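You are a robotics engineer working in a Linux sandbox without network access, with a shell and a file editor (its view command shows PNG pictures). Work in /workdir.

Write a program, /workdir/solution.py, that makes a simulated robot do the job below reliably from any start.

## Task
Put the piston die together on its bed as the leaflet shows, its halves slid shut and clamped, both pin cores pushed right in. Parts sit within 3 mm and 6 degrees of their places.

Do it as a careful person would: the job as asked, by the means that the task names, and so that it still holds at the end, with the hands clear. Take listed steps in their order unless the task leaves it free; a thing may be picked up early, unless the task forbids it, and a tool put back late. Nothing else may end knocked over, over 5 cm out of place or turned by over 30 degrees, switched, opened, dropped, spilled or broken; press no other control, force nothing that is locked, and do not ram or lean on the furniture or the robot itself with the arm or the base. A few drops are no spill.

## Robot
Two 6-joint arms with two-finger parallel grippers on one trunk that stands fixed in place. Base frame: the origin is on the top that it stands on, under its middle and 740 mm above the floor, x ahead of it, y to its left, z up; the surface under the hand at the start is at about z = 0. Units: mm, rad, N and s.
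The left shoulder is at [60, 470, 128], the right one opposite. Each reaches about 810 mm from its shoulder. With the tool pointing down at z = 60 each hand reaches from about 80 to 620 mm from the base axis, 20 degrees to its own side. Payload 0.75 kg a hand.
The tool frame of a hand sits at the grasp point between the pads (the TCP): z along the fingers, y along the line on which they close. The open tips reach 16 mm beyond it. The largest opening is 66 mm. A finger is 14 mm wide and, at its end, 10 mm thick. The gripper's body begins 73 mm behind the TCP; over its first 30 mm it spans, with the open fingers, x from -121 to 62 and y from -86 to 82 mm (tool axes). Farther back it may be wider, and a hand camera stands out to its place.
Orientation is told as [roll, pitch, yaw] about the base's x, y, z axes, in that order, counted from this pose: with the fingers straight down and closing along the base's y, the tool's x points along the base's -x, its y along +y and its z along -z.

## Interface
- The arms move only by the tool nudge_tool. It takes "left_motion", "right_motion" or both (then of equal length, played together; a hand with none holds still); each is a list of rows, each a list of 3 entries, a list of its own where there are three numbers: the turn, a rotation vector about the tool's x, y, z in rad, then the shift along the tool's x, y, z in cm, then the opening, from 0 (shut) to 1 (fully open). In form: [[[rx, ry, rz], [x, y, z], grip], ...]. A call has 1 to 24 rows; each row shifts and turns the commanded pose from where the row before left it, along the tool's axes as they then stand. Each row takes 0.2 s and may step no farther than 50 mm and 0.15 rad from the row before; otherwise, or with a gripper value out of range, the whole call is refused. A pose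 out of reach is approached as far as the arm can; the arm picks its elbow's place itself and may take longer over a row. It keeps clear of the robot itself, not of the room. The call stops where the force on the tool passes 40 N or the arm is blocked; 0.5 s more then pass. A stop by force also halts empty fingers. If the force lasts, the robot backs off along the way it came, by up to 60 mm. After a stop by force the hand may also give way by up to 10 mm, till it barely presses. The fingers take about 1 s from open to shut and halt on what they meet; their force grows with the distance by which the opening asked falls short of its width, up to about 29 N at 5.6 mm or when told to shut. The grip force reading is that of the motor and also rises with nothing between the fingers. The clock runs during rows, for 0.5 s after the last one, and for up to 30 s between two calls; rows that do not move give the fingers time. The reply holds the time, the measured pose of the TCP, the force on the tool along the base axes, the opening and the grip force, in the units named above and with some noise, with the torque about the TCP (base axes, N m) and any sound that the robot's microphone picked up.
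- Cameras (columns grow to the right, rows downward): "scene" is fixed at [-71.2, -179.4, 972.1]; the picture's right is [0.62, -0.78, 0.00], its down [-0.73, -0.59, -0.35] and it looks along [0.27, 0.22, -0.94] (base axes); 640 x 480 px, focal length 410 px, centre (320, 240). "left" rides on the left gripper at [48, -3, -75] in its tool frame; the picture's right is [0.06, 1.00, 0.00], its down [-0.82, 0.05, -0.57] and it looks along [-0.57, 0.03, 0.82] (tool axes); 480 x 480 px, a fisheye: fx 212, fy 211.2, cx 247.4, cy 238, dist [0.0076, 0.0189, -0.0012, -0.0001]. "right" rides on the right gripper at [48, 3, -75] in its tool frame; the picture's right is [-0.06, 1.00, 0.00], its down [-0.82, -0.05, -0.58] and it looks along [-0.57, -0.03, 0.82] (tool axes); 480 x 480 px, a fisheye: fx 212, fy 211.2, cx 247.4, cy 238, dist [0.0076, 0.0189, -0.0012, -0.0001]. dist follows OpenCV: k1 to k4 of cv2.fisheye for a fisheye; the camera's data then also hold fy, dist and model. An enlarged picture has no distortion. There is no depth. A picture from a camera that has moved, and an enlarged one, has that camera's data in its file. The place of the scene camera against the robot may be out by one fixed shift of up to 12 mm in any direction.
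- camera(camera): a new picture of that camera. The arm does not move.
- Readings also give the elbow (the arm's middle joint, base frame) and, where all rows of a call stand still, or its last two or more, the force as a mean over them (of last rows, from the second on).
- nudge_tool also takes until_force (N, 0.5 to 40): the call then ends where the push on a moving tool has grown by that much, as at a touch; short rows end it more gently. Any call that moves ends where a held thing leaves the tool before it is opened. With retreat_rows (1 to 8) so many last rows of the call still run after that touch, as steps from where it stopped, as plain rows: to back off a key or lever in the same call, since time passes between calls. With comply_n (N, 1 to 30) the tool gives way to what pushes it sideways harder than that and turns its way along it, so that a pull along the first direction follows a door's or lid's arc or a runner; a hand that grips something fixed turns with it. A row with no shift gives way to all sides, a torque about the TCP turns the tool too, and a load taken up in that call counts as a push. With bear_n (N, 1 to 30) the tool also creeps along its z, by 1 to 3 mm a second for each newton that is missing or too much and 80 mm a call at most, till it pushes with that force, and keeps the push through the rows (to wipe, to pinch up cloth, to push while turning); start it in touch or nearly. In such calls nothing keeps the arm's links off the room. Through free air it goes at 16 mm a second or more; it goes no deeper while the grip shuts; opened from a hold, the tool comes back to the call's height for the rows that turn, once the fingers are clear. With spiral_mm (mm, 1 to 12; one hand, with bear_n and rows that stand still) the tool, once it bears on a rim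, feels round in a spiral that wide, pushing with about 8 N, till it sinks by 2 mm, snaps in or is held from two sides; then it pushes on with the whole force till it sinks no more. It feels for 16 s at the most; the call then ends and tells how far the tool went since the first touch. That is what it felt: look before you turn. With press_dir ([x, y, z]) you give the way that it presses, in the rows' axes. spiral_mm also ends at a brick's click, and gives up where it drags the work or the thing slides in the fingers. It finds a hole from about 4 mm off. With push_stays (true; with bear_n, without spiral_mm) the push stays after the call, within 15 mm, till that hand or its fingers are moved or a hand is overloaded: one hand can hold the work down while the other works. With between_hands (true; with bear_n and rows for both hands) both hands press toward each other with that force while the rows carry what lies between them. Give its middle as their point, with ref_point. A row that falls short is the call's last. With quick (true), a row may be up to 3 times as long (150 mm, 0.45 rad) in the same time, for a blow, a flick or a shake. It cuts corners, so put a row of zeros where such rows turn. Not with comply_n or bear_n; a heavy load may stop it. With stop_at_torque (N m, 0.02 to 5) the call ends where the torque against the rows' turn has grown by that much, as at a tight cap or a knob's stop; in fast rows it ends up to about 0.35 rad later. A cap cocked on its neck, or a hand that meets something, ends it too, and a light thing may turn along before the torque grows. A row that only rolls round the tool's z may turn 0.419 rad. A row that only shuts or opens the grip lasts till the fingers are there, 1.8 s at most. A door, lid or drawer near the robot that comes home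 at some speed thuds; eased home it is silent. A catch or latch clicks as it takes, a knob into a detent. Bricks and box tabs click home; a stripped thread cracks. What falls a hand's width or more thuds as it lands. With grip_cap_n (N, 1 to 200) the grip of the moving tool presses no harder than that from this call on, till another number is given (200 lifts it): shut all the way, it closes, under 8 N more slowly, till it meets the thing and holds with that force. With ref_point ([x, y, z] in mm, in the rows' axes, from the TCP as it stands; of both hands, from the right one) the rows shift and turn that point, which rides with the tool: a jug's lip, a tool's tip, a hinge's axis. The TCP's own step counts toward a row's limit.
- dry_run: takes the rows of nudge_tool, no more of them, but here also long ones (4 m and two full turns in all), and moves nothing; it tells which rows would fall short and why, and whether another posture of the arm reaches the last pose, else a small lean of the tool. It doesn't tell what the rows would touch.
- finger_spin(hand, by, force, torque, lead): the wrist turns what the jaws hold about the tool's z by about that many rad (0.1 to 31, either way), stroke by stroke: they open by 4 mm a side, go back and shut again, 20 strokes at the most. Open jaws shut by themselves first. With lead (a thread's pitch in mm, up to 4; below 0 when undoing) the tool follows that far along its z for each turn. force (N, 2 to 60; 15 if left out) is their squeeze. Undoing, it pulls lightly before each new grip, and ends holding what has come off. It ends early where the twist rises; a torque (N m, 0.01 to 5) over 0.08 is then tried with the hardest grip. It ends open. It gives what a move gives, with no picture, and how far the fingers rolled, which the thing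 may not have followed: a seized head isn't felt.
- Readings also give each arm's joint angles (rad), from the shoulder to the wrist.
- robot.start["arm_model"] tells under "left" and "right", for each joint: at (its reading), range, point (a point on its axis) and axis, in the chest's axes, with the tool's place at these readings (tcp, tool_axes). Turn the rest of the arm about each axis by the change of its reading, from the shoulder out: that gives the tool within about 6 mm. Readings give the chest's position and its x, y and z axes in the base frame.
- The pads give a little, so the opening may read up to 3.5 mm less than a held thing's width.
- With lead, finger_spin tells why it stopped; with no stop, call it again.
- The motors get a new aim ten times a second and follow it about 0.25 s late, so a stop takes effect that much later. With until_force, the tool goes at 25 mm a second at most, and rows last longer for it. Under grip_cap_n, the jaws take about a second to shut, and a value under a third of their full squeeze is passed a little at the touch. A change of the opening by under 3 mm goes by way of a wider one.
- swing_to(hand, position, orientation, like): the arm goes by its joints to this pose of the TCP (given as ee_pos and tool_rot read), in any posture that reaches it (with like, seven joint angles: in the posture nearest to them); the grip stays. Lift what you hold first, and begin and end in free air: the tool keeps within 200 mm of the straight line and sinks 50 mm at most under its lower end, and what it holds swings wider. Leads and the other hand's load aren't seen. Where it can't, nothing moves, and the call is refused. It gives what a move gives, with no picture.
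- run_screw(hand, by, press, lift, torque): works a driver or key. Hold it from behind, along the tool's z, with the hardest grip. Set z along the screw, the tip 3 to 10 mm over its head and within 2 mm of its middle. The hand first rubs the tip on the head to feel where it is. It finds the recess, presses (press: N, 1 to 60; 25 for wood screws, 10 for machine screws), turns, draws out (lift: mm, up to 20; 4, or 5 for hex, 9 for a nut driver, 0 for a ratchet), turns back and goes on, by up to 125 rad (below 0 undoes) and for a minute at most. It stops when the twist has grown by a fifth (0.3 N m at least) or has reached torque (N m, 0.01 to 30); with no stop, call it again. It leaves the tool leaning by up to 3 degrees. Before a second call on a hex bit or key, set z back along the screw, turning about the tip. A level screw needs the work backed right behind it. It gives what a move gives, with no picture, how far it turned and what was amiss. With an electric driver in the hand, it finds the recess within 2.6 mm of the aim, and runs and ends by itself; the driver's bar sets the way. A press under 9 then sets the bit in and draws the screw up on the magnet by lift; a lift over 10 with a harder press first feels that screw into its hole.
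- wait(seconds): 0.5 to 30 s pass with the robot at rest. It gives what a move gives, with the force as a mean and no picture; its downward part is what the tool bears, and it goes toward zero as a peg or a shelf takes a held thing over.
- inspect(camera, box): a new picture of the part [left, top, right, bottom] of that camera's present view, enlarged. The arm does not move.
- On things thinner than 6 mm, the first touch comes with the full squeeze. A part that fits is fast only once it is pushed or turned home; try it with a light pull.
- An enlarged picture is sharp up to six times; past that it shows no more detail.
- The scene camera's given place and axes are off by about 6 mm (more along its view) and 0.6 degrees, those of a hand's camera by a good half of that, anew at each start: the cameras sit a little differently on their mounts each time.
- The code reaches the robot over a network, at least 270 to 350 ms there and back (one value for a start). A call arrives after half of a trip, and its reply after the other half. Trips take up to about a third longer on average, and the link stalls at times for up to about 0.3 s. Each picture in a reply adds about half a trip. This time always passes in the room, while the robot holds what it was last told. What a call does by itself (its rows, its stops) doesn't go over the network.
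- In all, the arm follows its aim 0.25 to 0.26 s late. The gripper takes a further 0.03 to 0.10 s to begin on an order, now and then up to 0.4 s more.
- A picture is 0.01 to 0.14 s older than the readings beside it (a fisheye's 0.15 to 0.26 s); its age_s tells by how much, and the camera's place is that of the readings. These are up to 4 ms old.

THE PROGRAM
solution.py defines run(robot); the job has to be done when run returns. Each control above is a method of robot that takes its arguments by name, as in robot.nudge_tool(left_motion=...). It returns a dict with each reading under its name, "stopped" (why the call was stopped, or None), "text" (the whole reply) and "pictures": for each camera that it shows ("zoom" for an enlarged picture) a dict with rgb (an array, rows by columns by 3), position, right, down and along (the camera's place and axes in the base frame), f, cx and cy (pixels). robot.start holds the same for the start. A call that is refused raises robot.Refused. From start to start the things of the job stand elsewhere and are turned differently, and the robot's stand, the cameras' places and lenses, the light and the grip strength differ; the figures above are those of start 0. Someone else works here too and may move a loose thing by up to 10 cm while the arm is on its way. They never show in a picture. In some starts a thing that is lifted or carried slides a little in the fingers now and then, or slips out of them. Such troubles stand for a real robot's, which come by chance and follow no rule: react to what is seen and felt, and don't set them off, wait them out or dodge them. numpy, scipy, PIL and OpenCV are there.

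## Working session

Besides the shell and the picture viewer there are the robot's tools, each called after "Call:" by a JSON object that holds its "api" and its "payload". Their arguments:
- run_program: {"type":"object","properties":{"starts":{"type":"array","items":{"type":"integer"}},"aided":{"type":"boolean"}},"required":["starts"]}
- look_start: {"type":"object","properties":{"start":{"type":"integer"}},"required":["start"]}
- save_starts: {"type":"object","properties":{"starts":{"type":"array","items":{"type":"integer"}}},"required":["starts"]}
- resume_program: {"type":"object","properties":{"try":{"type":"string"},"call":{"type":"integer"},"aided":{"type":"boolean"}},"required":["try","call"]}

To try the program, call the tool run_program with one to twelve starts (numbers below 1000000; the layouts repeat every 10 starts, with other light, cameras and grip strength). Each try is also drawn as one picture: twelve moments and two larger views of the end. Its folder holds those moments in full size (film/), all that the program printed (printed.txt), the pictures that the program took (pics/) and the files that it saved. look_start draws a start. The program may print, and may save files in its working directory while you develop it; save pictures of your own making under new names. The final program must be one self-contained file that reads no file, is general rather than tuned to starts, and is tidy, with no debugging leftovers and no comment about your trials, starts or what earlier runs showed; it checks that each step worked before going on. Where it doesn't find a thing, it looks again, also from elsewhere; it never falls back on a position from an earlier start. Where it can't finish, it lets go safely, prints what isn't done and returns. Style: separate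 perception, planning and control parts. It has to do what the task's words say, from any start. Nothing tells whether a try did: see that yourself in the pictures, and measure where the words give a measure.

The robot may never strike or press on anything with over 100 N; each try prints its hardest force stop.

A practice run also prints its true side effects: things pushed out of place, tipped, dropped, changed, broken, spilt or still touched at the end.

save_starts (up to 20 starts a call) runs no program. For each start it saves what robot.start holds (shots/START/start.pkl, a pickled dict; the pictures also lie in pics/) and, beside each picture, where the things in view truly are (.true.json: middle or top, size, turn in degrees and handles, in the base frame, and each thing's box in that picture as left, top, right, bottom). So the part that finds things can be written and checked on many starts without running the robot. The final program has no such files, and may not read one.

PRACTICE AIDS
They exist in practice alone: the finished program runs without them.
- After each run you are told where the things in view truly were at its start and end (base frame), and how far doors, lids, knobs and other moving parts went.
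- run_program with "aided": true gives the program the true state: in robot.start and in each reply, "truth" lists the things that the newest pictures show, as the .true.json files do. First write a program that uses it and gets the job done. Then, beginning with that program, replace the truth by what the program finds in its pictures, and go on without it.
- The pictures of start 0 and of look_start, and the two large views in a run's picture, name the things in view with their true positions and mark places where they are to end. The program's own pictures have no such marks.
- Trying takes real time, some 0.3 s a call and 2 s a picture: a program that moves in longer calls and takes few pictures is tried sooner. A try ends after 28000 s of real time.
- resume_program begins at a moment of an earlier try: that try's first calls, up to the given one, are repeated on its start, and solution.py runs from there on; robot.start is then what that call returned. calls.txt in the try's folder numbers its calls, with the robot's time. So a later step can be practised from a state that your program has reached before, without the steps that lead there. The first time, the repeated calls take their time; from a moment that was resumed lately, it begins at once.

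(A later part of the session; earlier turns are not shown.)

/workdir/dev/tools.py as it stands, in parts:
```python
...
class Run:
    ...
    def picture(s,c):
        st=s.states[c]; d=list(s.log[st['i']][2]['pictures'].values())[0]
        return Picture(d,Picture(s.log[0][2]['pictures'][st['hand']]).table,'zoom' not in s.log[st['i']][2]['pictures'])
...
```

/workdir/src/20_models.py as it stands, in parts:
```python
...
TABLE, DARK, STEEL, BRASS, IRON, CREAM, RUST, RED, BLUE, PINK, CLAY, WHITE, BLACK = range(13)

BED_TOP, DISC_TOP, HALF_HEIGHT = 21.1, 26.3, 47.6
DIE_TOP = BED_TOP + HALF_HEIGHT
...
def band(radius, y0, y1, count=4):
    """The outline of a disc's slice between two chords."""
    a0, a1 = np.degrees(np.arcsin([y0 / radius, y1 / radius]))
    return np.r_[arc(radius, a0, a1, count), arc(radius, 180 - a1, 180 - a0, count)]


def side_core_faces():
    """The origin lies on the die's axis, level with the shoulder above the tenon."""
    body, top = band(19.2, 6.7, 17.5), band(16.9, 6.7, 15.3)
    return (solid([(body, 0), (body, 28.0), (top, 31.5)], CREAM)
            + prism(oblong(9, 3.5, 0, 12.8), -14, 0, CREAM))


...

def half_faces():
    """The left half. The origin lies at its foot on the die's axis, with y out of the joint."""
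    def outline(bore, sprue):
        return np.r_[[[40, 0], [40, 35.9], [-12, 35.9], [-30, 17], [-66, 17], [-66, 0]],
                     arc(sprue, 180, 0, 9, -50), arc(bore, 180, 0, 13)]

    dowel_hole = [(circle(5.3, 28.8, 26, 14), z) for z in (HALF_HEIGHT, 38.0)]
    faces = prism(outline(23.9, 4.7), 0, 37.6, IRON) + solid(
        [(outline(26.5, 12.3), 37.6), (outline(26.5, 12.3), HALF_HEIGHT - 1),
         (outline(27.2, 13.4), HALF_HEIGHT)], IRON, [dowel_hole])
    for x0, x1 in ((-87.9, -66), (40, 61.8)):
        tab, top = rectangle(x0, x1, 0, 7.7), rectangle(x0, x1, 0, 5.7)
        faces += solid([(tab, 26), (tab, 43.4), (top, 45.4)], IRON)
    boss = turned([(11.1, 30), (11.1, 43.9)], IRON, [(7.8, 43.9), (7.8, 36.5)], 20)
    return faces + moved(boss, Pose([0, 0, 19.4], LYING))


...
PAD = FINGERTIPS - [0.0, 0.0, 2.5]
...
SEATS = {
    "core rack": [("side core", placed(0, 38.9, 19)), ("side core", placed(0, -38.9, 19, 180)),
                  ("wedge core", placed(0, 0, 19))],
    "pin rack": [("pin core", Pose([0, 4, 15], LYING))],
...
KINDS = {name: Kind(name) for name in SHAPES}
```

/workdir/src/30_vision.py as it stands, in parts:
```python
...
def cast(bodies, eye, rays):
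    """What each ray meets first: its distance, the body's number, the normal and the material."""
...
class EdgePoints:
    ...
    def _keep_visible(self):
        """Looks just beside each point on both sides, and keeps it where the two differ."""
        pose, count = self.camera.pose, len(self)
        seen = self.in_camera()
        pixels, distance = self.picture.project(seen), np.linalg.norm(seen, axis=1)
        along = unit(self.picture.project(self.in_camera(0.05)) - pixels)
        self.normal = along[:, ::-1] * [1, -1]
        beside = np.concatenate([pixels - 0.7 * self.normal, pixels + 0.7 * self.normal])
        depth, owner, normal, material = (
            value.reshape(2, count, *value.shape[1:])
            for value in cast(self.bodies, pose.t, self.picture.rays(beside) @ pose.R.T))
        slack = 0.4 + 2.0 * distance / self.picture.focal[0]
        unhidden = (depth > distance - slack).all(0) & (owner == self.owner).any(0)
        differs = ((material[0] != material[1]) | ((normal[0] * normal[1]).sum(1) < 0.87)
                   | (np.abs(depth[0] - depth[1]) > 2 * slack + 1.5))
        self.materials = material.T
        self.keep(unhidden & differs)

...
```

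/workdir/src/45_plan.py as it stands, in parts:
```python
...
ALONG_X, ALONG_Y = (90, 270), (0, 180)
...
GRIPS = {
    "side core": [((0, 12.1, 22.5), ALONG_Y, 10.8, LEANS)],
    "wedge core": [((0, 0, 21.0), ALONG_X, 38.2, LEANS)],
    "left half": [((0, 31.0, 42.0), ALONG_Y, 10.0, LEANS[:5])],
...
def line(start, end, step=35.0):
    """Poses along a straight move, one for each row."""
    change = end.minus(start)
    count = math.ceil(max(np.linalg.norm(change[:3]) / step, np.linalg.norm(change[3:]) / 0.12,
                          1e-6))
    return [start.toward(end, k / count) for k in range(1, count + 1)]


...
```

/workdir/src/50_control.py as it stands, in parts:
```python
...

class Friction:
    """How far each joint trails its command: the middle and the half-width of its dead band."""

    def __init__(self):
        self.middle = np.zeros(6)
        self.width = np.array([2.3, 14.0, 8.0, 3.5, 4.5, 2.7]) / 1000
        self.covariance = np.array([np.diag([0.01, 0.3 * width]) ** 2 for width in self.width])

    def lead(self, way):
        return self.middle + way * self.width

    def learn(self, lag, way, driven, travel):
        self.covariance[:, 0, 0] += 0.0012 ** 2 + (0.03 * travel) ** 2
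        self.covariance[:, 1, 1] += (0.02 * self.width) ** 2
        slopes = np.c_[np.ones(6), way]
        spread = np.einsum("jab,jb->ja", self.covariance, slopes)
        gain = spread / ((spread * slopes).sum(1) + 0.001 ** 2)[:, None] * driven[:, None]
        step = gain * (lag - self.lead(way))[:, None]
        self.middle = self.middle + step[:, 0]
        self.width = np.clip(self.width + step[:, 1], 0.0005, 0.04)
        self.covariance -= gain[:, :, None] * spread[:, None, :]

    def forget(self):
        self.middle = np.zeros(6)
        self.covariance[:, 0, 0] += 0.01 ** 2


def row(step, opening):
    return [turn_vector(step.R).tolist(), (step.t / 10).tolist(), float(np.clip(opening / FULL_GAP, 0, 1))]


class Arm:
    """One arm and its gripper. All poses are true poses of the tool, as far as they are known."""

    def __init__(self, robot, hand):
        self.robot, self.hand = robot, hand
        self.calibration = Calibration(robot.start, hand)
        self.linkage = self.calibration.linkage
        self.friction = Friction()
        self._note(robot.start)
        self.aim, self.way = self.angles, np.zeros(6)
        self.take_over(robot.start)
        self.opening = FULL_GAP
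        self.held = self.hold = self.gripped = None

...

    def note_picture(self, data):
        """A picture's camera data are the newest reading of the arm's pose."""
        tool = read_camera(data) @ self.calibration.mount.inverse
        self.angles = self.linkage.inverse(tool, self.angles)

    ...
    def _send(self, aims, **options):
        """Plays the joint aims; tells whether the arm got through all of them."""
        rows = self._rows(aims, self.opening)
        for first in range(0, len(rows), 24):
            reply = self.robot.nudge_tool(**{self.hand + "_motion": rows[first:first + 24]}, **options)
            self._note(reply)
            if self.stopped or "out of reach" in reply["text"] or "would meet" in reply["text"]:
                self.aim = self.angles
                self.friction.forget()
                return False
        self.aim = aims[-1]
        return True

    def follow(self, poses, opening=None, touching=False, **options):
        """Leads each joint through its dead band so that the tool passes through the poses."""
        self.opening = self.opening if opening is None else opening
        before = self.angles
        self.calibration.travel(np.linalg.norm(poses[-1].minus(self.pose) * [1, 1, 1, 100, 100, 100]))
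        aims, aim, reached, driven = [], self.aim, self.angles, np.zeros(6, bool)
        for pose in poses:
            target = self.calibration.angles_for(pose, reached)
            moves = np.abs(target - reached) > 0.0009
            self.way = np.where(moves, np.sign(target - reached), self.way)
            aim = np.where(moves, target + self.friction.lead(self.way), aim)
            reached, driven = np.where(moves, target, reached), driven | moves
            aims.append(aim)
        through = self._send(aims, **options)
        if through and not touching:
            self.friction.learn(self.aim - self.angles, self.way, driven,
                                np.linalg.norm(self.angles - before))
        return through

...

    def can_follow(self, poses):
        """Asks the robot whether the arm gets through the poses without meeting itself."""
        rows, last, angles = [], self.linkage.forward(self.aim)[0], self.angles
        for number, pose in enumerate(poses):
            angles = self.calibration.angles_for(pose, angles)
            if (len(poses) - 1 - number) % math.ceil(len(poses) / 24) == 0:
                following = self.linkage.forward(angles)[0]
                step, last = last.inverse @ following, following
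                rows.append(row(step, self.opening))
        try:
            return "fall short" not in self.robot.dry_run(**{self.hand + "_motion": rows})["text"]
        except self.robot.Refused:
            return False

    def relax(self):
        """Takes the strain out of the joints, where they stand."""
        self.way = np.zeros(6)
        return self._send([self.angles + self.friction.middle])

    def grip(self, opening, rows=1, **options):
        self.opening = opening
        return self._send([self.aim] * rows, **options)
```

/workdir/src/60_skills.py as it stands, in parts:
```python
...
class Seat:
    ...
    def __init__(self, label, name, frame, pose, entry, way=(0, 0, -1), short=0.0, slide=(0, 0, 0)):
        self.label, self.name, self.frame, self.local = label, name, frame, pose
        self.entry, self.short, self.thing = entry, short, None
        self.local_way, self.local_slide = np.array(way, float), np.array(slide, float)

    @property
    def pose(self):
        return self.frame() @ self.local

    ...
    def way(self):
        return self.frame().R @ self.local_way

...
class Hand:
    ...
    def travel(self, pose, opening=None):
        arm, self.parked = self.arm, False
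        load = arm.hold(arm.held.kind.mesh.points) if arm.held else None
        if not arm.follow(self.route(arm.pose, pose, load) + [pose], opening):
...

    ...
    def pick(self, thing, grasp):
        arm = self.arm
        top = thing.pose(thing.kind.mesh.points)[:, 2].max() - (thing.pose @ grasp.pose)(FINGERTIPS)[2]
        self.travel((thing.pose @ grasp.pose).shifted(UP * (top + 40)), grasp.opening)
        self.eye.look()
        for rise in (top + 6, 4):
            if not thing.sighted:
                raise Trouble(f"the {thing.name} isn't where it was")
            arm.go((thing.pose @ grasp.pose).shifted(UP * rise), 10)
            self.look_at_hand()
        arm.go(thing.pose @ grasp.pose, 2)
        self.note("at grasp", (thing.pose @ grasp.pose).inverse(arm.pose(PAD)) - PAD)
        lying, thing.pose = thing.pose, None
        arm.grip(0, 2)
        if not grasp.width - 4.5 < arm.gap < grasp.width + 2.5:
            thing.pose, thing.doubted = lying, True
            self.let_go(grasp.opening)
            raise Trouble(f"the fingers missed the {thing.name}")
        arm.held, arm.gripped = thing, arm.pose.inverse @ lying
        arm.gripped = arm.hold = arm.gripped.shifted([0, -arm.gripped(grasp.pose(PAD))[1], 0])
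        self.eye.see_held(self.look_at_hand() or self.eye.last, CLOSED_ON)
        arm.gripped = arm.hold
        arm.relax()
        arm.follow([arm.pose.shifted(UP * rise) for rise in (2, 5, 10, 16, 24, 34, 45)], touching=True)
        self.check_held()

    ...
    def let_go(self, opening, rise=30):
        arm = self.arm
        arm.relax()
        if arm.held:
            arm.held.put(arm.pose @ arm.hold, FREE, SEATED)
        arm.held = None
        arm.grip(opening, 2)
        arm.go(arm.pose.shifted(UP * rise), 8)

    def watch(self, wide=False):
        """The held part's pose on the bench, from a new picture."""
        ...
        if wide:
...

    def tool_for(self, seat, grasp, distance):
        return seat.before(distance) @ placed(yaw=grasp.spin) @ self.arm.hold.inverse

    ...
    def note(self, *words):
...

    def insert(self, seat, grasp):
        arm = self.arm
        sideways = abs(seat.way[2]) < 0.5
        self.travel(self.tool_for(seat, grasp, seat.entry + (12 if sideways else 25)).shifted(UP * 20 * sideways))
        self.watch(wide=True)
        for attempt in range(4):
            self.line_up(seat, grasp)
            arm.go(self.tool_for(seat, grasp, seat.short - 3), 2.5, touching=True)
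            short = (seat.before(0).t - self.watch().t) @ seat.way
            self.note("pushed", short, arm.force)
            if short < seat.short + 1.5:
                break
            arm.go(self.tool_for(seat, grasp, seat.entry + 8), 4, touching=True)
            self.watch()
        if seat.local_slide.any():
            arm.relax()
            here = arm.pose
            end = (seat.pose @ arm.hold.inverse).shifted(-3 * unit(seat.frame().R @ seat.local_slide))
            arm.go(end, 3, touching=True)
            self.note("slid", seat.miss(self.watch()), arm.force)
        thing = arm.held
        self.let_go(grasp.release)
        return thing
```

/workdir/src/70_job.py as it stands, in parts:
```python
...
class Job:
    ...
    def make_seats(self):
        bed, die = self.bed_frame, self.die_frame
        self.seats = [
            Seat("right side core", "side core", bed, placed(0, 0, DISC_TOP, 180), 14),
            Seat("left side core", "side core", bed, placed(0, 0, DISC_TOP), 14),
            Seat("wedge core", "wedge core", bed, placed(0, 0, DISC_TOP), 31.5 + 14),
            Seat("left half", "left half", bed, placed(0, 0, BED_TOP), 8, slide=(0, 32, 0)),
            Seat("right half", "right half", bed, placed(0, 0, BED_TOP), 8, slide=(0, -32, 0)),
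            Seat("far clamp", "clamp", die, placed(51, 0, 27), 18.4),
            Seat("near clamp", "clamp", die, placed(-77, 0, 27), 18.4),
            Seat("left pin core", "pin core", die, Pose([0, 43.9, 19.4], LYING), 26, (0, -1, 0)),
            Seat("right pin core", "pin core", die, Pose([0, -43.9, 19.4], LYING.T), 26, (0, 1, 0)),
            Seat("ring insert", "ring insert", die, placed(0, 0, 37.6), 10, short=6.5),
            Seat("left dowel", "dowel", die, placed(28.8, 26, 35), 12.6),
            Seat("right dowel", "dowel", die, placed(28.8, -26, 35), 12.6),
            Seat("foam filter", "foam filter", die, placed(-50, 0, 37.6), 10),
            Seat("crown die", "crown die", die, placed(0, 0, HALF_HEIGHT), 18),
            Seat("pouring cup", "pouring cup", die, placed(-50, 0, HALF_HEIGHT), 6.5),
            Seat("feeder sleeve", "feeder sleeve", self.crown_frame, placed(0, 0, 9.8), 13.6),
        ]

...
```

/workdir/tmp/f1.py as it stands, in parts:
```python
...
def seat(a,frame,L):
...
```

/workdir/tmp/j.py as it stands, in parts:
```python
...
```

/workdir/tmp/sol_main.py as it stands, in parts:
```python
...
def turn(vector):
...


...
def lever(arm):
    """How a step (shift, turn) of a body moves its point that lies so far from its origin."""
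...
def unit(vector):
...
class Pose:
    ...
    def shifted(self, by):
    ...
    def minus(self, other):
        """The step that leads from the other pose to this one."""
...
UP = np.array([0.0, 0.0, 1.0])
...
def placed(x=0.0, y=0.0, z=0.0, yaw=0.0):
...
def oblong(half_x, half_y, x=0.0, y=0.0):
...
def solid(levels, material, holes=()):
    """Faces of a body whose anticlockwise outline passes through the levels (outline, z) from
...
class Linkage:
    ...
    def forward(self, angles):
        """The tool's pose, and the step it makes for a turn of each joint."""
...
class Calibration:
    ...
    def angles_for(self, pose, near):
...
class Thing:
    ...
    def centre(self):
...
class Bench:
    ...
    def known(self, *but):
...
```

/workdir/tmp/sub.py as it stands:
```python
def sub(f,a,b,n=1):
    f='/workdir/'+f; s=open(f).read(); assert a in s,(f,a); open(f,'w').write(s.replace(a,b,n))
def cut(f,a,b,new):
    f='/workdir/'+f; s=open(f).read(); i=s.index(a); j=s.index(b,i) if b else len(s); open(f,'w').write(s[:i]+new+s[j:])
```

View /workdir/tmp/m.png

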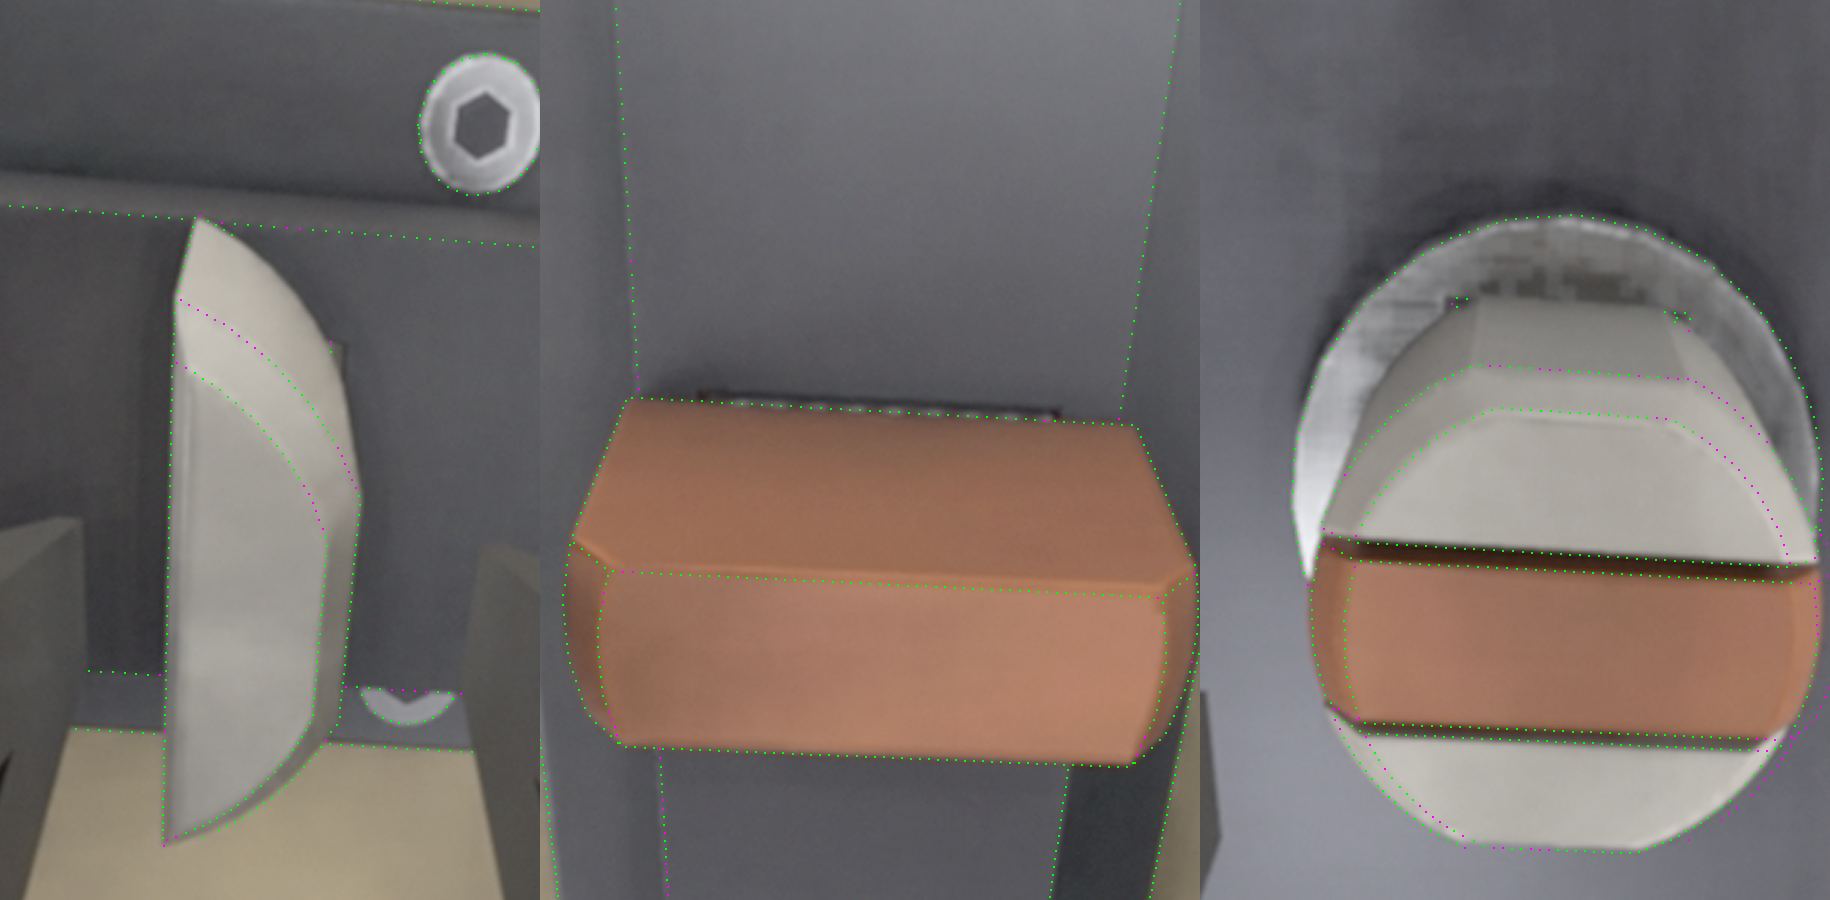

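```bash
cd /workdir && python - <<'E'
import sys; sys.path.insert(0,'tmp')
from sub import *
cut('src/20_models.py','def side_core_faces','def half_faces','''def tenon(half_x, half_y, y=0.0):
    shaft = oblong(half_x, half_y, 0, y)
    return solid([(oblong(half_x - 1.6, half_y - 1.6, 0, y), -15.5), (shaft, -12.8), (shaft, 0)], STEEL)


def side_core_faces():
    """The origin lies on the die's axis, level with the shoulder above the tenon."""
    body, top = band(18.8, 6.45, 17.35), band(16.45, 6.45, 15.4)
    return solid([(body, 0), (body, 27.2), (top, 30.2)], CREAM) + tenon(9.3, 3.8, 12.8)


def wedge_faces():
    body, neck, top = band(19.1, -5.9, 5.9, 3), band(17.2, -5.9, 5.9, 3), band(16.6, -5.3, 5.3, 3)
    return solid([(body, 0), (body, 27.0), (neck, 29.4), (top, 30.0)], RUST) + tenon(12.5, 4.5)


''')
sub('src/20_models.py','''[("side core", placed(0, 38.9, 19)), ("side core", placed(0, -38.9, 19, 180)),
                  ("wedge core", placed(0, 0, 19))]''','''[("side core", placed(0, 39, 20.8)), ("side core", placed(0, -39, 20.8, 180)),
                  ("wedge core", placed(0, 0, 20.8))]''')
sub('src/20_models.py','BED_TOP, DISC_TOP, HALF_HEIGHT = 21.1, 26.3, 47.6','BED_TOP, DISC_TOP, CORE_FOOT, HALF_HEIGHT = 21.1, 26.3, 27.7, 47.6')
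sub('src/70_job.py','placed(0, 0, DISC_TOP, 180), 14','placed(0, 0, CORE_FOOT, 180), 14')
sub('src/70_job.py','placed(0, 0, DISC_TOP), 14','placed(0, 0, CORE_FOOT), 14')
sub('src/70_job.py','placed(0, 0, DISC_TOP), 31.5 + 14','placed(0, 0, CORE_FOOT), 45.5')
sub('src/45_plan.py','(0, 12.1, 22.5), ALONG_Y, 10.8','(0, 11.9, 20.0), ALONG_Y, 10.9')
sub('src/45_plan.py','(0, 0, 21.0), ALONG_X, 38.2','(0, 0, 19.0), ALONG_X, 38.2')
cut('src/30_vision.py','        depth, owner, normal, material = (\n','        differs =','''        rays = self.picture.rays(beside) @ pose.R.T
        rays, depth, owner, normal, material = (value.reshape(2, count, *value.shape[1:])
                                                for value in (rays, *cast(self.bodies, pose.t, rays)))
        slack = 0.4 + 2.0 * distance / self.picture.focal[0]
        off_face = np.abs(((pose(seen) - pose.t - rays * depth[..., None]) * normal).sum(2))
        unhidden = ((depth > distance - slack) | (off_face < 0.05)).all(0) & (owner == self.owner).any(0)
''')
cut('src/50_control.py','class Friction','def row','''class Friction:
    """How far each joint trails its command: the middle and the half-width of its dead band.
    The shoulder sags and sticks the more the farther the arm is stretched out."""

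    STRETCHED = np.array([[0, -0.024, 0, 0, 0, 0], [0, 0.011, 0, 0, 0, 0]])
    LOADED = np.array([0.1, 1.0, 1.0, 0.3, 0.5, 0.2])

    def __init__(self):
        self.middle = np.array([0.0, -15.0, -7.0, 0.0, 0.0, 0.0]) / 1000
        self.width = np.array([2.3, 11.5, 8.5, 2.5, 4.0, 4.0]) / 1000
        self.covariance = np.array([np.diag([0.008 * loaded, 0.25 * width]) ** 2
                                    for loaded, width in zip(self.LOADED, self.width)])

    def lead(self, way, tool):
        middle, width = self.STRETCHED * (tool / 400 - 1)
        return self.middle + middle + way * (self.width + width)

    def learn(self, miss, way, driven, travel):
        self.covariance[:, 0, 0] += self.LOADED ** 2 * (0.001 ** 2 + (0.004 * travel) ** 2)
        self.covariance[:, 1, 1] += (0.02 * self.width) ** 2
        slopes = np.c_[np.ones(6), way]
        spread = np.einsum("jab,jb->ja", self.covariance, slopes)
        gain = spread / ((spread * slopes).sum(1) + 0.002 ** 2)[:, None] * driven[:, None]
        self.middle = self.middle + gain[:, 0] * miss
        self.width = np.clip(self.width + gain[:, 1] * miss, 0.0005, 0.04)
        self.covariance -= gain[:, :, None] * spread[:, None, :]

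    def doubt(self):
        """Allows for a change of the load."""
        self.covariance[:, 0, 0] += (0.01 * self.LOADED) ** 2


'''.replace('def lead(self, way, tool)','def lead(self, way, reach)').replace('(tool / 400 - 1)','(reach / 400 - 1)'))
cut('src/50_control.py','    def follow(','    def can_follow','''    def _lead(self, angles):
        wrist = self.linkage.forward(angles)[0]([0, 0, -200])
        return self.friction.lead(self.way, np.linalg.norm((wrist - self.linkage.points[0])[:2]))

    def _spare_reversals(self, step, angles, tip, way):
        """A joint step that puts the tip as well beside its way, but rather leans the tool a little
        or misses the depth than turn the shoulder or the elbow back through its dead band."""
        tool, jacobian = self.linkage.forward(angles)
        along = np.outer(way, way)
        weights = np.block([[(np.eye(3) - along) / 0.2 + along / 1.0, np.zeros((3, 3))],
                            [np.zeros((3, 3)), np.eye(3) / math.radians(0.4)]])
        effect, options = weights @ lever(tool.R @ tip) @ jacobian, []
        for moving in ([0, 1, 2, 3, 4, 5], [0, 2, 3, 4, 5], [0, 1, 3, 4, 5], [0, 3, 4, 5]):
            option = np.zeros(6)
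            option[moving] = np.linalg.lstsq(effect[:, moving], effect @ step, rcond=None)[0]
            turned_back = (option * self.way < 0)[1:3].sum()
            options.append((((effect @ (option - step)) ** 2).sum() + 8 * turned_back, option))
        return min(options, key=lambda one: one[0])[1]

    def follow(self, poses, opening=None, touching=False, fine=None, **options):
        """Leads each joint through its dead band so that the tool passes through the poses.
        For a fine move, `fine` gives the tool's point that matters and the way it is going."""
        self.opening = self.opening if opening is None else opening
        before = self.angles
        self.calibration.travel(np.linalg.norm(poses[-1].minus(self.pose) * [1, 1, 1, 100, 100, 100]))
        aims, aim, reached, driven = [], self.aim, self.angles, np.zeros(6, bool)
        for pose in poses:
            step = self.calibration.angles_for(pose, reached) - reached
            if fine:
                step = self._spare_reversals(step, reached, *fine)
            moves = np.abs(step) > 0.0007
            self.way = np.where(moves, np.sign(step), self.way)
            reached, driven = reached + moves * step, driven | moves
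            aim = np.where(moves, reached + self._lead(reached), aim)
            aims.append(aim)
        through = self._send(aims + [aim] * self.SETTLING_ROWS, **options)
        if through and not touching:
            self.friction.learn(reached - self.angles, self.way, driven,
                                np.linalg.norm(self.angles - before))
        return through

    def go(self, pose, step=35.0, **options):
        return self.follow(line(self.pose, pose, step), **options)

''')
sub('src/50_control.py','''as far as they are known."""

''','''as far as they are known."""

    SETTLING_ROWS = 3

''')
sub('src/50_control.py','self.friction.forget()','self.friction.doubt()')
sub('src/50_control.py','self._send([self.angles + self.friction.middle])','self._send([self.angles + self._lead(self.angles)])')
sub('src/60_skills.py','''            arm.go((thing.pose @ grasp.pose).shifted(UP * rise), 10)''','''            arm.go((thing.pose @ grasp.pose).shifted(UP * rise), 8, fine=(PAD, UP))''')
sub('src/60_skills.py','''arm.go(thing.pose @ grasp.pose, 2)''','''arm.go(thing.pose @ grasp.pose, 2, fine=(PAD, UP))''')
sub('src/60_skills.py','''        arm.relax()
        arm.follow([arm.pose.shifted(UP * rise) for rise in (2, 5, 10, 16, 24, 34, 45)], touching=True)''','''        arm.relax()
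        arm.friction.doubt()
        arm.follow([arm.pose.shifted(UP * rise) for rise in (2, 5, 10, 16, 24, 34, 45)])''')
sub('src/60_skills.py','''        arm.held = None
        arm.grip(opening, 2)
''','''        arm.held = None
        arm.grip(opening, 2)
        arm.friction.doubt()
''')
cut('src/60_skills.py','    def tool_for','    def note','''    def tool_for(self, seat, grasp, distance, aside=(0, 0, 0)):
        return seat.before(distance).shifted(aside) @ placed(yaw=grasp.spin) @ self.arm.hold.inverse

    def tip(self, seat):
        """The held part's point that goes in first, in the tool's axes."""
        return self.arm.hold(seat.tip)

    def offset(self, seat):
        """How far the held part's tip still has to go, and how far it lies beside its way."""
        miss = seat.before(0)(seat.tip) - self.arm.pose(self.tip(seat))
        return miss @ seat.way, seat.way * (miss @ seat.way) - miss

    def advance(self, seat, grasp, distance, aside=(0, 0, 0), step=2.5, touching=False):
        self.arm.go(self.tool_for(seat, grasp, distance, aside), step, touching=touching,
                    fine=(self.tip(seat), seat.way))

    def line_up(self, seat, grasp, aside):
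        """Brings the held part to just before the seat's mouth."""
        for gap in (8.0, 5.0, 3.5, 2.5, 2.0, 1.5):
            self.advance(seat, grasp, seat.entry + gap, aside, 5)
            self.watch()
            left, beside = self.offset(seat)
            self.note("line", left - seat.entry, beside - aside, seat.miss(self.arm.pose @ self.arm.hold)[2])
            if left < seat.entry + 6 and np.linalg.norm(beside - aside) < 0.6:
                break

    def feed(self, seat, grasp, aside):
        """Feeds the part in by strides short enough to press only lightly on what stops it."""
        left = self.offset(seat)[0]
        while left > seat.short - 1.5:
            free = left - max((mouth for mouth in seat.mouths if mouth < left + 3), default=seat.short)
            stride = np.clip(free + 2, 4, 8)
            self.advance(seat, grasp, max(left - stride, seat.short - 3.5), aside, touching=True)
            before, (left, beside) = left, self.offset(seat)
            self.note("feed", left, beside, self.arm.force)
            if before - left < 1.2:
                break
        self.watch()
        return self.offset(seat)[0]

''')
cut('src/60_skills.py','        for attempt in range(4):','        if seat.local_slide.any()','''        across = unit(np.cross(seat.way, seat.frame().R[:, 0]))
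        for angle in (None, 90, 270, 0, 180):
            aside = np.zeros(3) if angle is None else 1.3 * turn(seat.way * math.radians(angle)) @ across
            self.line_up(seat, grasp, aside)
            left = self.feed(seat, grasp, aside)
            self.note("fed", left)
            if left < seat.short + 2.5:
                break
            self.advance(seat, grasp, seat.entry + 10, step=4, touching=True)
            self.watch()
''')
sub('src/60_skills.py','''        self.local_way, self.local_slide = np.array(way, float), np.array(slide, float)
''','''        self.local_way, self.local_slide = np.array(way, float), np.array(slide, float)
        self.mouths = [entry] + [14.0] * (name == "wedge core")
        mesh = KINDS[name].mesh
        self.tip = np.r_[mesh.centre[:2] * (KINDS[name].repeats == 1), mesh.low[2]]
''')
E
echo "STOP=7" > dev/opts.py; ./build.sh dev/log.py dev/trace.py; sed -i 's/^    if n!=.nudge_tool.: continue/    if n=="swing_to": C[k["hand"]]=Pose(k["position"],Rotation.from_euler("xyz",k["orientation"]).as_matrix()@POINTING_DOWN)\n&/' tmp/j.py
```

```text
(no output)
```

Call:
{"api": "run_program", "payload": {"starts": [9,0]}}

```text
start 9: the program ran to its end; ended at 552 s after 296 calls; force stops 17, the hardest at 51 N; side effects: none; picture: runs/020_start9/film.png
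truly, at the start (base frame, mm): side core middle [275.0, 371.0, 28.0], turned 90.0 degrees; side core middle [275.0, 269.0, 28.0], turned -90.0 degrees; wedge core middle [275.0, 320.0, 28.0], turned -90.0 degrees; left die half middle [181.0, 186.0, 24.0], turned -81.0 degrees; die clamp middle [11.0, 130.0, 17.0], turned -71.0 degrees; pin core middle [170.0, 286.0, 15.0], turned 0.0 degrees; dowel middle [206.0, -385.0, 19.0], turned -90.0 degrees; right die half middle [211.0, -169.0, 24.0], turned -81.0 degrees; die clamp middle [89.0, 276.0, 17.0], turned -67.0 degrees; pin core middle [170.0, -286.0, 15.0], turned 180.0 degrees; dowel middle [254.0, -385.0, 19.0], turned -90.0 degrees; ring insert middle [14.0, 276.0, 5.0], turned -119.0 degrees; crown die middle [316.0, -291.0, 12.0], turned -115.0 degrees; feeder sleeve middle [70.0, -37.0, 18.0], turned -101.0 degrees; foam filter middle [75.0, -228.0, 9.0], turned -90.0 degrees; pouring cup middle [11.0, -238.0, 20.0], turned -77.0 degrees
truly, at the end (base frame, mm): side core middle [185.0, -19.0, 31.0], turned -143.0 degrees; side core middle [214.0, 30.0, 31.0], turned 84.0 degrees; wedge core middle [210.0, 0.0, 35.0], turned 90.0 degrees; left die half middle [199.0, 54.0, 50.0], turned -91.0 degrees; die clamp middle [11.0, 130.0, 17.0], turned -71.0 degrees; pin core middle [170.0, 286.0, 15.0], turned 0.0 degrees; dowel middle [206.0, -385.0, 19.0], turned -90.0 degrees; right die half middle [211.0, -169.0, 24.0], turned -81.0 degrees; die clamp middle [89.0, 276.0, 17.0], turned -67.0 degrees; pin core middle [170.0, -286.0, 15.0], turned 180.0 degrees; dowel middle [254.0, -385.0, 19.0], turned -90.0 degrees; ring insert middle [14.0, 276.0, 5.0], turned -119.0 degrees; crown die middle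 [316.0, -291.0, 12.0], turned -115.0 degrees; feeder sleeve middle [70.0, -37.0, 18.0], turned -101.0 degrees; foam filter middle [75.0, -228.0, 9.0], turned -90.0 degrees; pouring cup middle [11.0, -238.0, 20.0], turned -77.0 degrees
] 0.28
  [248] line 4.65 [-0.77 -1.66 -0.  ] 0.36
  [250] line 4.27 [-0.61 -1.6  -0.  ] 0.47
  [251] feed 45.87 [-0.05 -0.97 -0.  ] [ 1.4 -1.3  0.3]
  [252] feed 43.09 [ 0.31 -0.35 -0.  ] [ 1.2 -1.5  0.2]
  [253] feed 38.30 [ 0.24 -0.1  -0.  ] [ 1.6 -2.7  0.4]
  [254] feed 30.98 [ 0.25 -0.79 -0.  ] [ 1.4 -2.   0. ]
  [255] feed 24.15 [ 0.34 -2.02 -0.  ] [ 0.2 -2.2  2. ]
  [256] feed 14.87 [ 0.26 -0.5  -0.  ] [ 0.1  0.8 -0.1]
  [257] feed 10.88 [ 0.39 -0.43 -0.  ] [ 0.6 -0.7  0.9]
  [258] feed 2.87 [ 0.92 -0.65 -0.  ] [ 0.4 -0.9  1.2]
  [259] feed -0.13 [ 0.84 -0.37 -0.  ] [0.2 0.9 9. ]
  [260] feed -0.24 [ 0.92 -0.44 -0.  ] [-0.2 -0.1 12.2]
  [261] look failed
  [261] fed 0.12
  [266] done False [-0.58  1.33  1.42]
== 3 left half at call 266
  [267] grasp left 46.60 [-0.98 -0.2  -0.  ] [-1.   -0.03  0.  ]
  [274] at grasp [-0.17  0.11 -0.24]
  [276] held True  [-0.    0.95  0.21] [-0.04  0.05 -0.85] 11.7
  [281] held True slip [-2.98 -0.51  2.64] [  0.19 -15.88  -1.49] 10.4
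  [283] look failed
  [283] held True slip [-0.7  -0.01  1.81] [-0.62 -8.69 -0.12] 10.4
  [283] line 4.35 [10.05  1.36 -0.  ] 9.20
  [285] held True slip [-1.91 -0.61  2.14] [-1.44 -8.25 -2.83] 10.3
  [285] line 1.09 [ 7.61  1.29 -0.  ] 8.71
  [287] held True slip [-0.72 -0.48  1.64] [-0.69 -6.97 -2.61] 10.2
  [287] line -0.02 [ 7.29  0.99 -0.  ] 8.06
  [289] held True slip [-0.02 -0.25  0.74] [-0.31 -6.31 -1.7 ] 10.4
  [289] line -0.76 [ 7.    1.04 -0.  ] 7.12
  [291] held True  [-0.26 -0.14  0.74] [-2.1  -5.17 -0.17] 10.4
  [291] line -1.35 [ 6.6   1.04 -0.  ] 5.83
  [293] held True slip [-0.21 -0.71  0.64] [-1.81 -4.05 -4.21] 10.3
  [293] line -0.92 [ 6.15  2.44 -0.  ] 6.65
  [294] feed 6.59 [ 1.85  0.74 -0.  ] [-4.8  7.1 -1. ]
  [295] held True  [-0.4  -0.09  0.81] [-0.48 -4.1  -0.11] 9.8
  [295] fed 4.66
Traceback (most recent call last):
  File "solution.py", line 1981, in run
    print(f'== {n} {seat.label} at call {_calls()}'); robot.tag=seat.label; job.fit(seat)
                                                                            ~~~~~~~^^^^^^
  File "solution.py", line 1899, in fit
    hand.insert(seat, grasp)
    ~~~~~~~~~~~^^^^^^^^^^^^^
  File "solution.py", line 1791, in insert
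    self.watch()
    ~~~~~~~~~~^^
  File "solution.py", line 1728, in watch
    self.check_held()
    ~~~~~~~~~~~~~~~^^
  File "solution.py", line 1714, in check_held
    raise Trouble(f"the {thing.name} slipped out of the fingers")
<run_path>.Trouble: the left half slipped out of the fingers

start 0: the program ran to its end; ended at 645 s after 331 calls; force stops 0; side effects: none; picture: runs/020_start0/film.png
truly, at the start (base frame, mm): side core middle [275.0, 421.0, 28.0], turned 90.0 degrees; side core middle [275.0, 319.0, 28.0], turned -90.0 degrees; wedge core middle [275.0, 370.0, 28.0], turned -90.0 degrees; left die half middle [235.0, 186.0, 24.0], turned -103.0 degrees; die clamp middle [69.0, 140.0, 17.0], turned -73.0 degrees; pin core middle [170.0, 336.0, 15.0], turned 0.0 degrees; dowel middle [206.0, -335.0, 19.0], turned -90.0 degrees; right die half middle [268.0, -101.0, 24.0], turned -106.0 degrees; die clamp middle [108.0, 283.0, 17.0], turned -94.0 degrees; pin core middle [170.0, -236.0, 15.0], turned 180.0 degrees; dowel middle [254.0, -335.0, 19.0], turned -90.0 degrees; ring insert middle [32.0, 334.0, 5.0], turned -81.0 degrees; crown die middle [368.0, -226.0, 12.0], turned -96.0 degrees; feeder sleeve middle [9.0, -105.0, 18.0], turned -66.0 degrees; foam filter middle [8.0, -162.0, 9.0], turned -98.0 degrees; pouring cup middle [41.0, -274.0, 20.0], turned -121.0 degrees
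truly, at the end (base frame, mm): side core middle [210.0, 62.0, 35.0], turned 90.0 degrees; side core middle [210.0, 38.0, 35.0], turned -90.0 degrees; wedge core middle [210.0, 50.0, 35.0], turned 91.0 degrees; left die half middle [197.0, 72.0, 46.0], turned -90.0 degrees; die clamp middle [261.0, 50.0, 67.0], turned 90.0 degrees; pin core middle [170.0, 336.0, 15.0], turned 0.0 degrees; dowel middle [206.0, -335.0, 19.0], turned -90.0 degrees; right die half middle [197.0, 28.0, 46.0], turned -90.0 degrees; die clamp middle [133.0, 50.0, 67.0], turned -91.0 degrees; pin core middle [170.0, -236.0, 15.0], turned 180.0 degrees; dowel middle [254.0, -335.0, 19.0], turned -90.0 degrees; ring insert middle [32.0, 334.0, 5.0], turned -81.0 degrees; crown die middle [368.0, -226.0, 12.0], turned -96.0 degrees; feeder sleeve middle [9.0, -105.0, 18.0], turned -66.0 degrees; foam filter middle [8.0, -162.0, 9.0], turned -98.0 degrees; pouring cup middle [41.0, -274.0, 20.0], turned -121.0 degrees
  [ 0.55  1.08 -0.2 ] [-0.26  0.2  -0.07] 11.8
  [219] held True slip [ 0.68 -1.06 -2.84] [ 2.54  7.29 -1.79] 11.3
  [221] held True  [-0.19 -0.11  0.31] [-1.4  -1.3  -0.87] 11.3
  [221] line 7.72 [1.32 2.19 0.  ] 1.92
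  [223] line 6.19 [1.02 2.47 0.  ] 0.44
  [225] line 6.20 [1.03 2.1  0.  ] 0.45
  [227] line 5.73 [0.95 2.15 0.  ] 0.50
  [229] line 2.20 [0.41 0.2  0.  ] 0.53
  [230] feed 9.00 [0.55 1.11 0.  ] [ 1.9  6.3 -7.4]
  [231] fed 9.32
  [233] held True  [ 0.27 -0.1   0.24] [-0.04  1.75  0.52] 11.3
  [235] held True slip [-1.29  0.53 -0.04] [-0.55 -6.21 -2.05] 11.3
  [235] line 9.71 [-5.56 -1.46 -0.  ] 6.29
  [237] held True  [0.14 0.25 0.55] [-0.39  0.44 -0.58] 11.3
  [237] line 6.06 [0.16 2.08 0.  ] 0.84
  [239] line 6.11 [2.73 1.17 0.  ] 0.53
  [241] line 2.70 [0.54 1.92 0.  ] 0.39
  [243] line 2.85 [0.38 0.41 0.  ] 0.22
  [244] feed 6.64 [-0.57 -1.38 -0.  ] [ 2.6  8.5 -8. ]
  [245] feed 3.96 [ 1.21 -0.6  -0.  ] [ 3.5  6.3 -6.8]
  [246] feed 1.61 [0.21 0.33 0.  ] [ 3.2  6.3 -2.2]
  [247] feed 1.47 [-0.01  0.3   0.  ] [-1.  -6.8 -2.3]
  [248] held True  [-0.61 -0.22  0.58] [-1.25  0.45 -0.59] 11.1
  [248] fed 0.93
  [251] slid [1.23 0.48 0.42] [ -2.1 -11.8  -0.1]
  [256] done True [-0.14  0.56  0.84]
== 5 far clamp at call 256
  [259] grasp left 3.71 [-0.95 -0.32  0.  ] [1.   0.03 0.  ]
  [266] at grasp [-0.57 -0.27 -0.  ]
  [276] line 7.90 [-1.66  0.23  0.  ] 0.47
  [278] line 6.44 [-2.06 -1.82  0.  ] 0.84
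  [280] line 3.95 [-0.32 -0.58  0.  ] 0.46
  [282] line 3.52 [-0.38 -0.38  0.  ] 0.16
  [283] feed 17.24 [-0.36  0.61  0.  ] [ 0.6 -0.5  0.9]
  [284] feed 13.52 [-0.2   0.29  0.  ] [ 0.3 -0.5 -0.3]
  [285] feed 6.68 [-0.3   0.51  0.  ] [-0.1 -0.2  1. ]
  [286] feed 0.09 [ 0.04 -0.25  0.  ] [-1.4  2.9  5.1]
  [287] feed 0.09 [ 0.03 -0.34  0.  ] [-1.1  2.8 10.9]
  [288] fed -0.16
  [293] done True [2.67 0.74 1.27]
== 6 near clamp at call 293
  [294] grasp left 3.87 [-1.   -0.02  0.  ] [-1.   -0.04  0.  ]
  [302] at grasp [0.32 0.13 0.67]
  [311] line 9.89 [ 1.86 -0.48  0.  ] 0.69
  [313] line 4.67 [1.69 0.34 0.  ] 0.37
  [315] line 3.20 [1.25 0.64 0.  ] 0.27
  [317] line 1.50 [1.75 0.61 0.  ] 0.25
  [319] line -0.15 [1.29 0.84 0.  ] 0.46
  [321] line 0.18 [-0.21 -0.16  0.  ] 0.45
  [322] feed 14.65 [ 0.03 -0.72  0.  ] [-0.2  0.6 -0.2]
  [323] feed 7.69 [ 0.43 -0.55  0.  ] [-0.1  1.2  0.7]
  [324] feed 1.51 [ 0.57 -0.8   0.  ] [0.6 0.3 9.4]
  [325] feed 1.46 [ 0.45 -0.93  0.  ] [-0.3  2.1 12.5]
  [326] fed 1.88
  [331] done True [3.76 0.67 1.19]
```

```bash
cd /workdir && head -120 runs/020_start9/printed.txt | cut -c1-150
```

```text
survey: [] [205.41  -2.25  -0.  ] 1.9444356730303756
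== 0 right side core at call 16
  [17] grasp left 2.93 [1.   0.03 0.  ] [ 1.    0.03 -0.  ]
  [25] at grasp [ 0.82 -1.27 -0.19]
  [27] held True  [1.44 0.2  0.36] [-0.29  0.29 -0.66] 10.6
  [34] line 8.66 [-1.17 -2.36 -0.  ] 0.60
  [36] line 4.09 [-0.17 -1.03 -0.  ] 0.68
  [38] line 1.47 [-0.2  -1.01 -0.  ] 0.65
  [40] line 1.05 [-0.83 -0.92 -0.  ] 0.80
  [42] line 0.80 [-0.9  -0.71 -0.  ] 1.01
  [44] line 0.60 [-0.97 -0.53 -0.  ] 1.17
  [45] feed 13.46 [ 0.94  0.19 -0.  ] [ 1.2 -1.   2.5]
  [46] fed 13.67
  [50] line 7.26 [0.36 0.36 0.  ] 0.56
  [52] line 6.50 [-0.17 -2.08 -0.  ] 0.25
  [54] line 4.61 [-1.   -1.52 -0.  ] 0.61
  [56] line 4.49 [-1.03 -1.48 -0.  ] 0.28
  [58] line 4.27 [-0.99 -1.48 -0.  ] 0.31
  [60] line 4.04 [-0.93 -1.62 -0.  ] 0.52
  [61] feed 14.61 [0.43 0.18 0.  ] [ 1.8 -5.9  1.8]
  [62] feed 14.70 [ 0.47 -0.04 -0.  ] [ 1.7 -4.6  5.2]
  [63] fed 14.60
  [67] line 7.48 [-2.6  -1.41 -0.  ] 1.49
  [69] line 2.12 [-1.84  1.9   0.  ] 0.52
  [71] line 2.53 [-1.32 -1.24 -0.  ] 0.26
  [73] line 2.72 [-1.84 -1.72 -0.  ] 0.27
  [75] line 0.41 [-1.3   1.08  0.  ] 1.07
  [77] line 2.42 [-0.51 -3.94 -0.  ] 0.77
  [78] feed 14.38 [ 1.43 -1.11 -0.  ] [-0.5  0.6  4.6]
  [79] feed 14.44 [ 1.44 -0.91 -0.  ] [-1.9  5.2  3.3]
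  [80] fed 14.65
  [84] line 8.83 [-1.64  1.35  0.  ] 0.31
  [86] line 4.51 [-2.5  -0.35  0.  ] 0.74
  [88] line 3.77 [-0.79 -0.27  0.  ] 0.84
  [90] line 4.07 [ 1.16 -0.49 -0.  ] 0.96
  [92] line 3.50 [-0.77 -1.18 -0.  ] 0.99
  [94] line 3.55 [-0.87 -1.02 -0.  ] 0.98
  [95] feed 14.38 [ 0.47 -2.09 -0.  ] [ 1.6 -5.2  0.6]
  [96] feed 14.13 [ 0.58 -2.45 -0.  ] [ 3.  -6.1  2.4]
  [97] fed 14.57
  [101] line 7.66 [-1.76  0.22  0.  ] 0.51
  [103] line 5.76 [-1.62 -2.67 -0.  ] 0.19
  [105] line 3.36 [-0.8  -0.34 -0.  ] 0.99
  [107] line 3.17 [-1.23 -0.65 -0.  ] 0.97
  [109] line 2.88 [-1.24 -0.75 -0.  ] 0.97
  [111] line 0.41 [-2.23  0.04  0.  ] 1.39
  [112] feed 14.26 [-0.6   1.58  0.  ] [-2.7  6.2  5.8]
  [113] fed 14.39
  [120] done False [20.71  3.1   1.57]
== 1 left side core at call 120
  [121] grasp left 59.92 [-1.   -0.04  0.  ] [-1.   -0.03  0.  ]
  [129] at grasp [0.29 0.11 0.12]
  [131] held True  [0.33 0.16 0.44] [ 0.34  0.86 -0.33] 10.3
  [138] line 13.68 [ 0.05 -2.04 -0.  ] 0.15
  [140] look failed
  [140] line 13.48 [ 0.44 -2.38 -0.  ] 0.31
  [142] look failed
  [142] line 13.14 [ 0.23 -3.12 -0.  ] 1.44
  [144] look failed
  [144] held True  [ 0.    0.03 -0.3 ] [-0.45  1.18  0.03] 10.3
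  [144] line 13.04 [ 0.63 -3.58 -0.  ] 1.29
  [146] look failed
  [146] held True  [ 0.05 -0.02 -0.51] [ 0.29  1.82 -0.05] 10.3
  [146] line 12.86 [ 0.6  -4.25 -0.  ] 1.83
  [148] held True slip [ 0.08 -0.08 -3.07] [ 0.51  2.1  -0.09] 10.3
  [148] line 12.84 [ 1.47 -5.37 -0.  ] 2.41
  [149] feed 26.12 [ 1.1  -4.66 -0.  ] [ 1.7 -6.2 27.2]
  [150] look failed
  [150] held True  [-0.04 -0.06 -0.58] [ 0.72  0.5  -0.23] 10.3
  [150] fed 26.95
  [152] look failed
  [154] look failed
  [154] line 12.87 [ 1.14 -3.09 -0.  ] 1.54
  [156] line 12.62 [ 2.26 -2.09 -0.  ] 1.10
  [158] held True  [-0.24  0.13 -0.57] [-0.69  0.42  0.07] 10.3
  [158] line 12.28 [ 2.63 -1.74 -0.  ] 0.28
  [160] look failed
  [160] held True slip [ 0.13 -0.14 -5.96] [0.64 3.89 0.26] 10.3
  [160] line 11.81 [-0.51 -2.57 -0.  ] 3.68
  [162] look failed
  [162] held True slip [-1.65  0.28 -4.07] [-0.76 -0.77 -0.2 ] 10.3
  [162] line 12.30 [ 1.44 -1.89 -0.  ] 1.45
  [164] look failed
  [164] held True slip [-1.64 -0.04 -8.18] [ 0.22  2.38 -0.51] 10.7
  [164] line 10.73 [-0.46 -1.4  -0.  ] 1.96
  [165] feed 17.62 [-1.54 -0.9  -0.  ] [-0.5 -1.5 29.2]
  [166] feed 17.00 [-1.34 -0.86 -0.  ] [-0.5 -0.2  4.7]
  [167] held True slip [-2.75  0.1  -8.16] [-0.26 -0.76 -0.21] 10.7
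  [167] fed 26.64
  [169] look failed
  [171] line 12.80 [-0.68  0.99  0.  ] 0.51
  [173] line 13.25 [-0.7   0.88  0.  ] 0.61
  [175] look failed
  [175] line 13.02 [ 0.62 -3.58 -0.  ] 1.11
  [177] look failed
  [177] line 12.95 [ 0.85 -3.97 -0.  ] 1.22
  [179] look failed
  [179] line 12.88 [ 0.65 -4.11 -0.  ] 1.35
  [181] look failed
  [181] line 12.75 [ 0.29 -3.94 -0.  ] 1.47
  [182] feed 25.95 [ 1.98 -3.66 -0.  ] [-2.   3.7 37.4]
  [183] look failed
  [183] fed 26.42
  [185] look failed
  [187] look failed
  [187] line 12.58 [ 1.68 -2.43 -0.  ] 1.22
  [189] look failed
  [189] line 12.37 [ 1.4  -2.51 -0.  ] 1.05
  [191] look failed
  [191] line 12.59 [ 1.21 -2.67 -0.  ] 1.03
  [193] look failed
  [193] line 12.61 [ 1.12 -2.66 -0.  ] 1.12
  [195] look failed
  [195] line 12.67 [ 1.37 -2.64 -0.  ] 1.23
  [197] look failed
  [197] line 12.61 [ 1.44 -2.66 -0.  ] 1.22
  [198] feed 25.94 [ 1.68 -3.89 -0.  ] [-0.4  0.5  5. ]
  [199] look failed
  [199] fed 26.44
  [201] look failed
```

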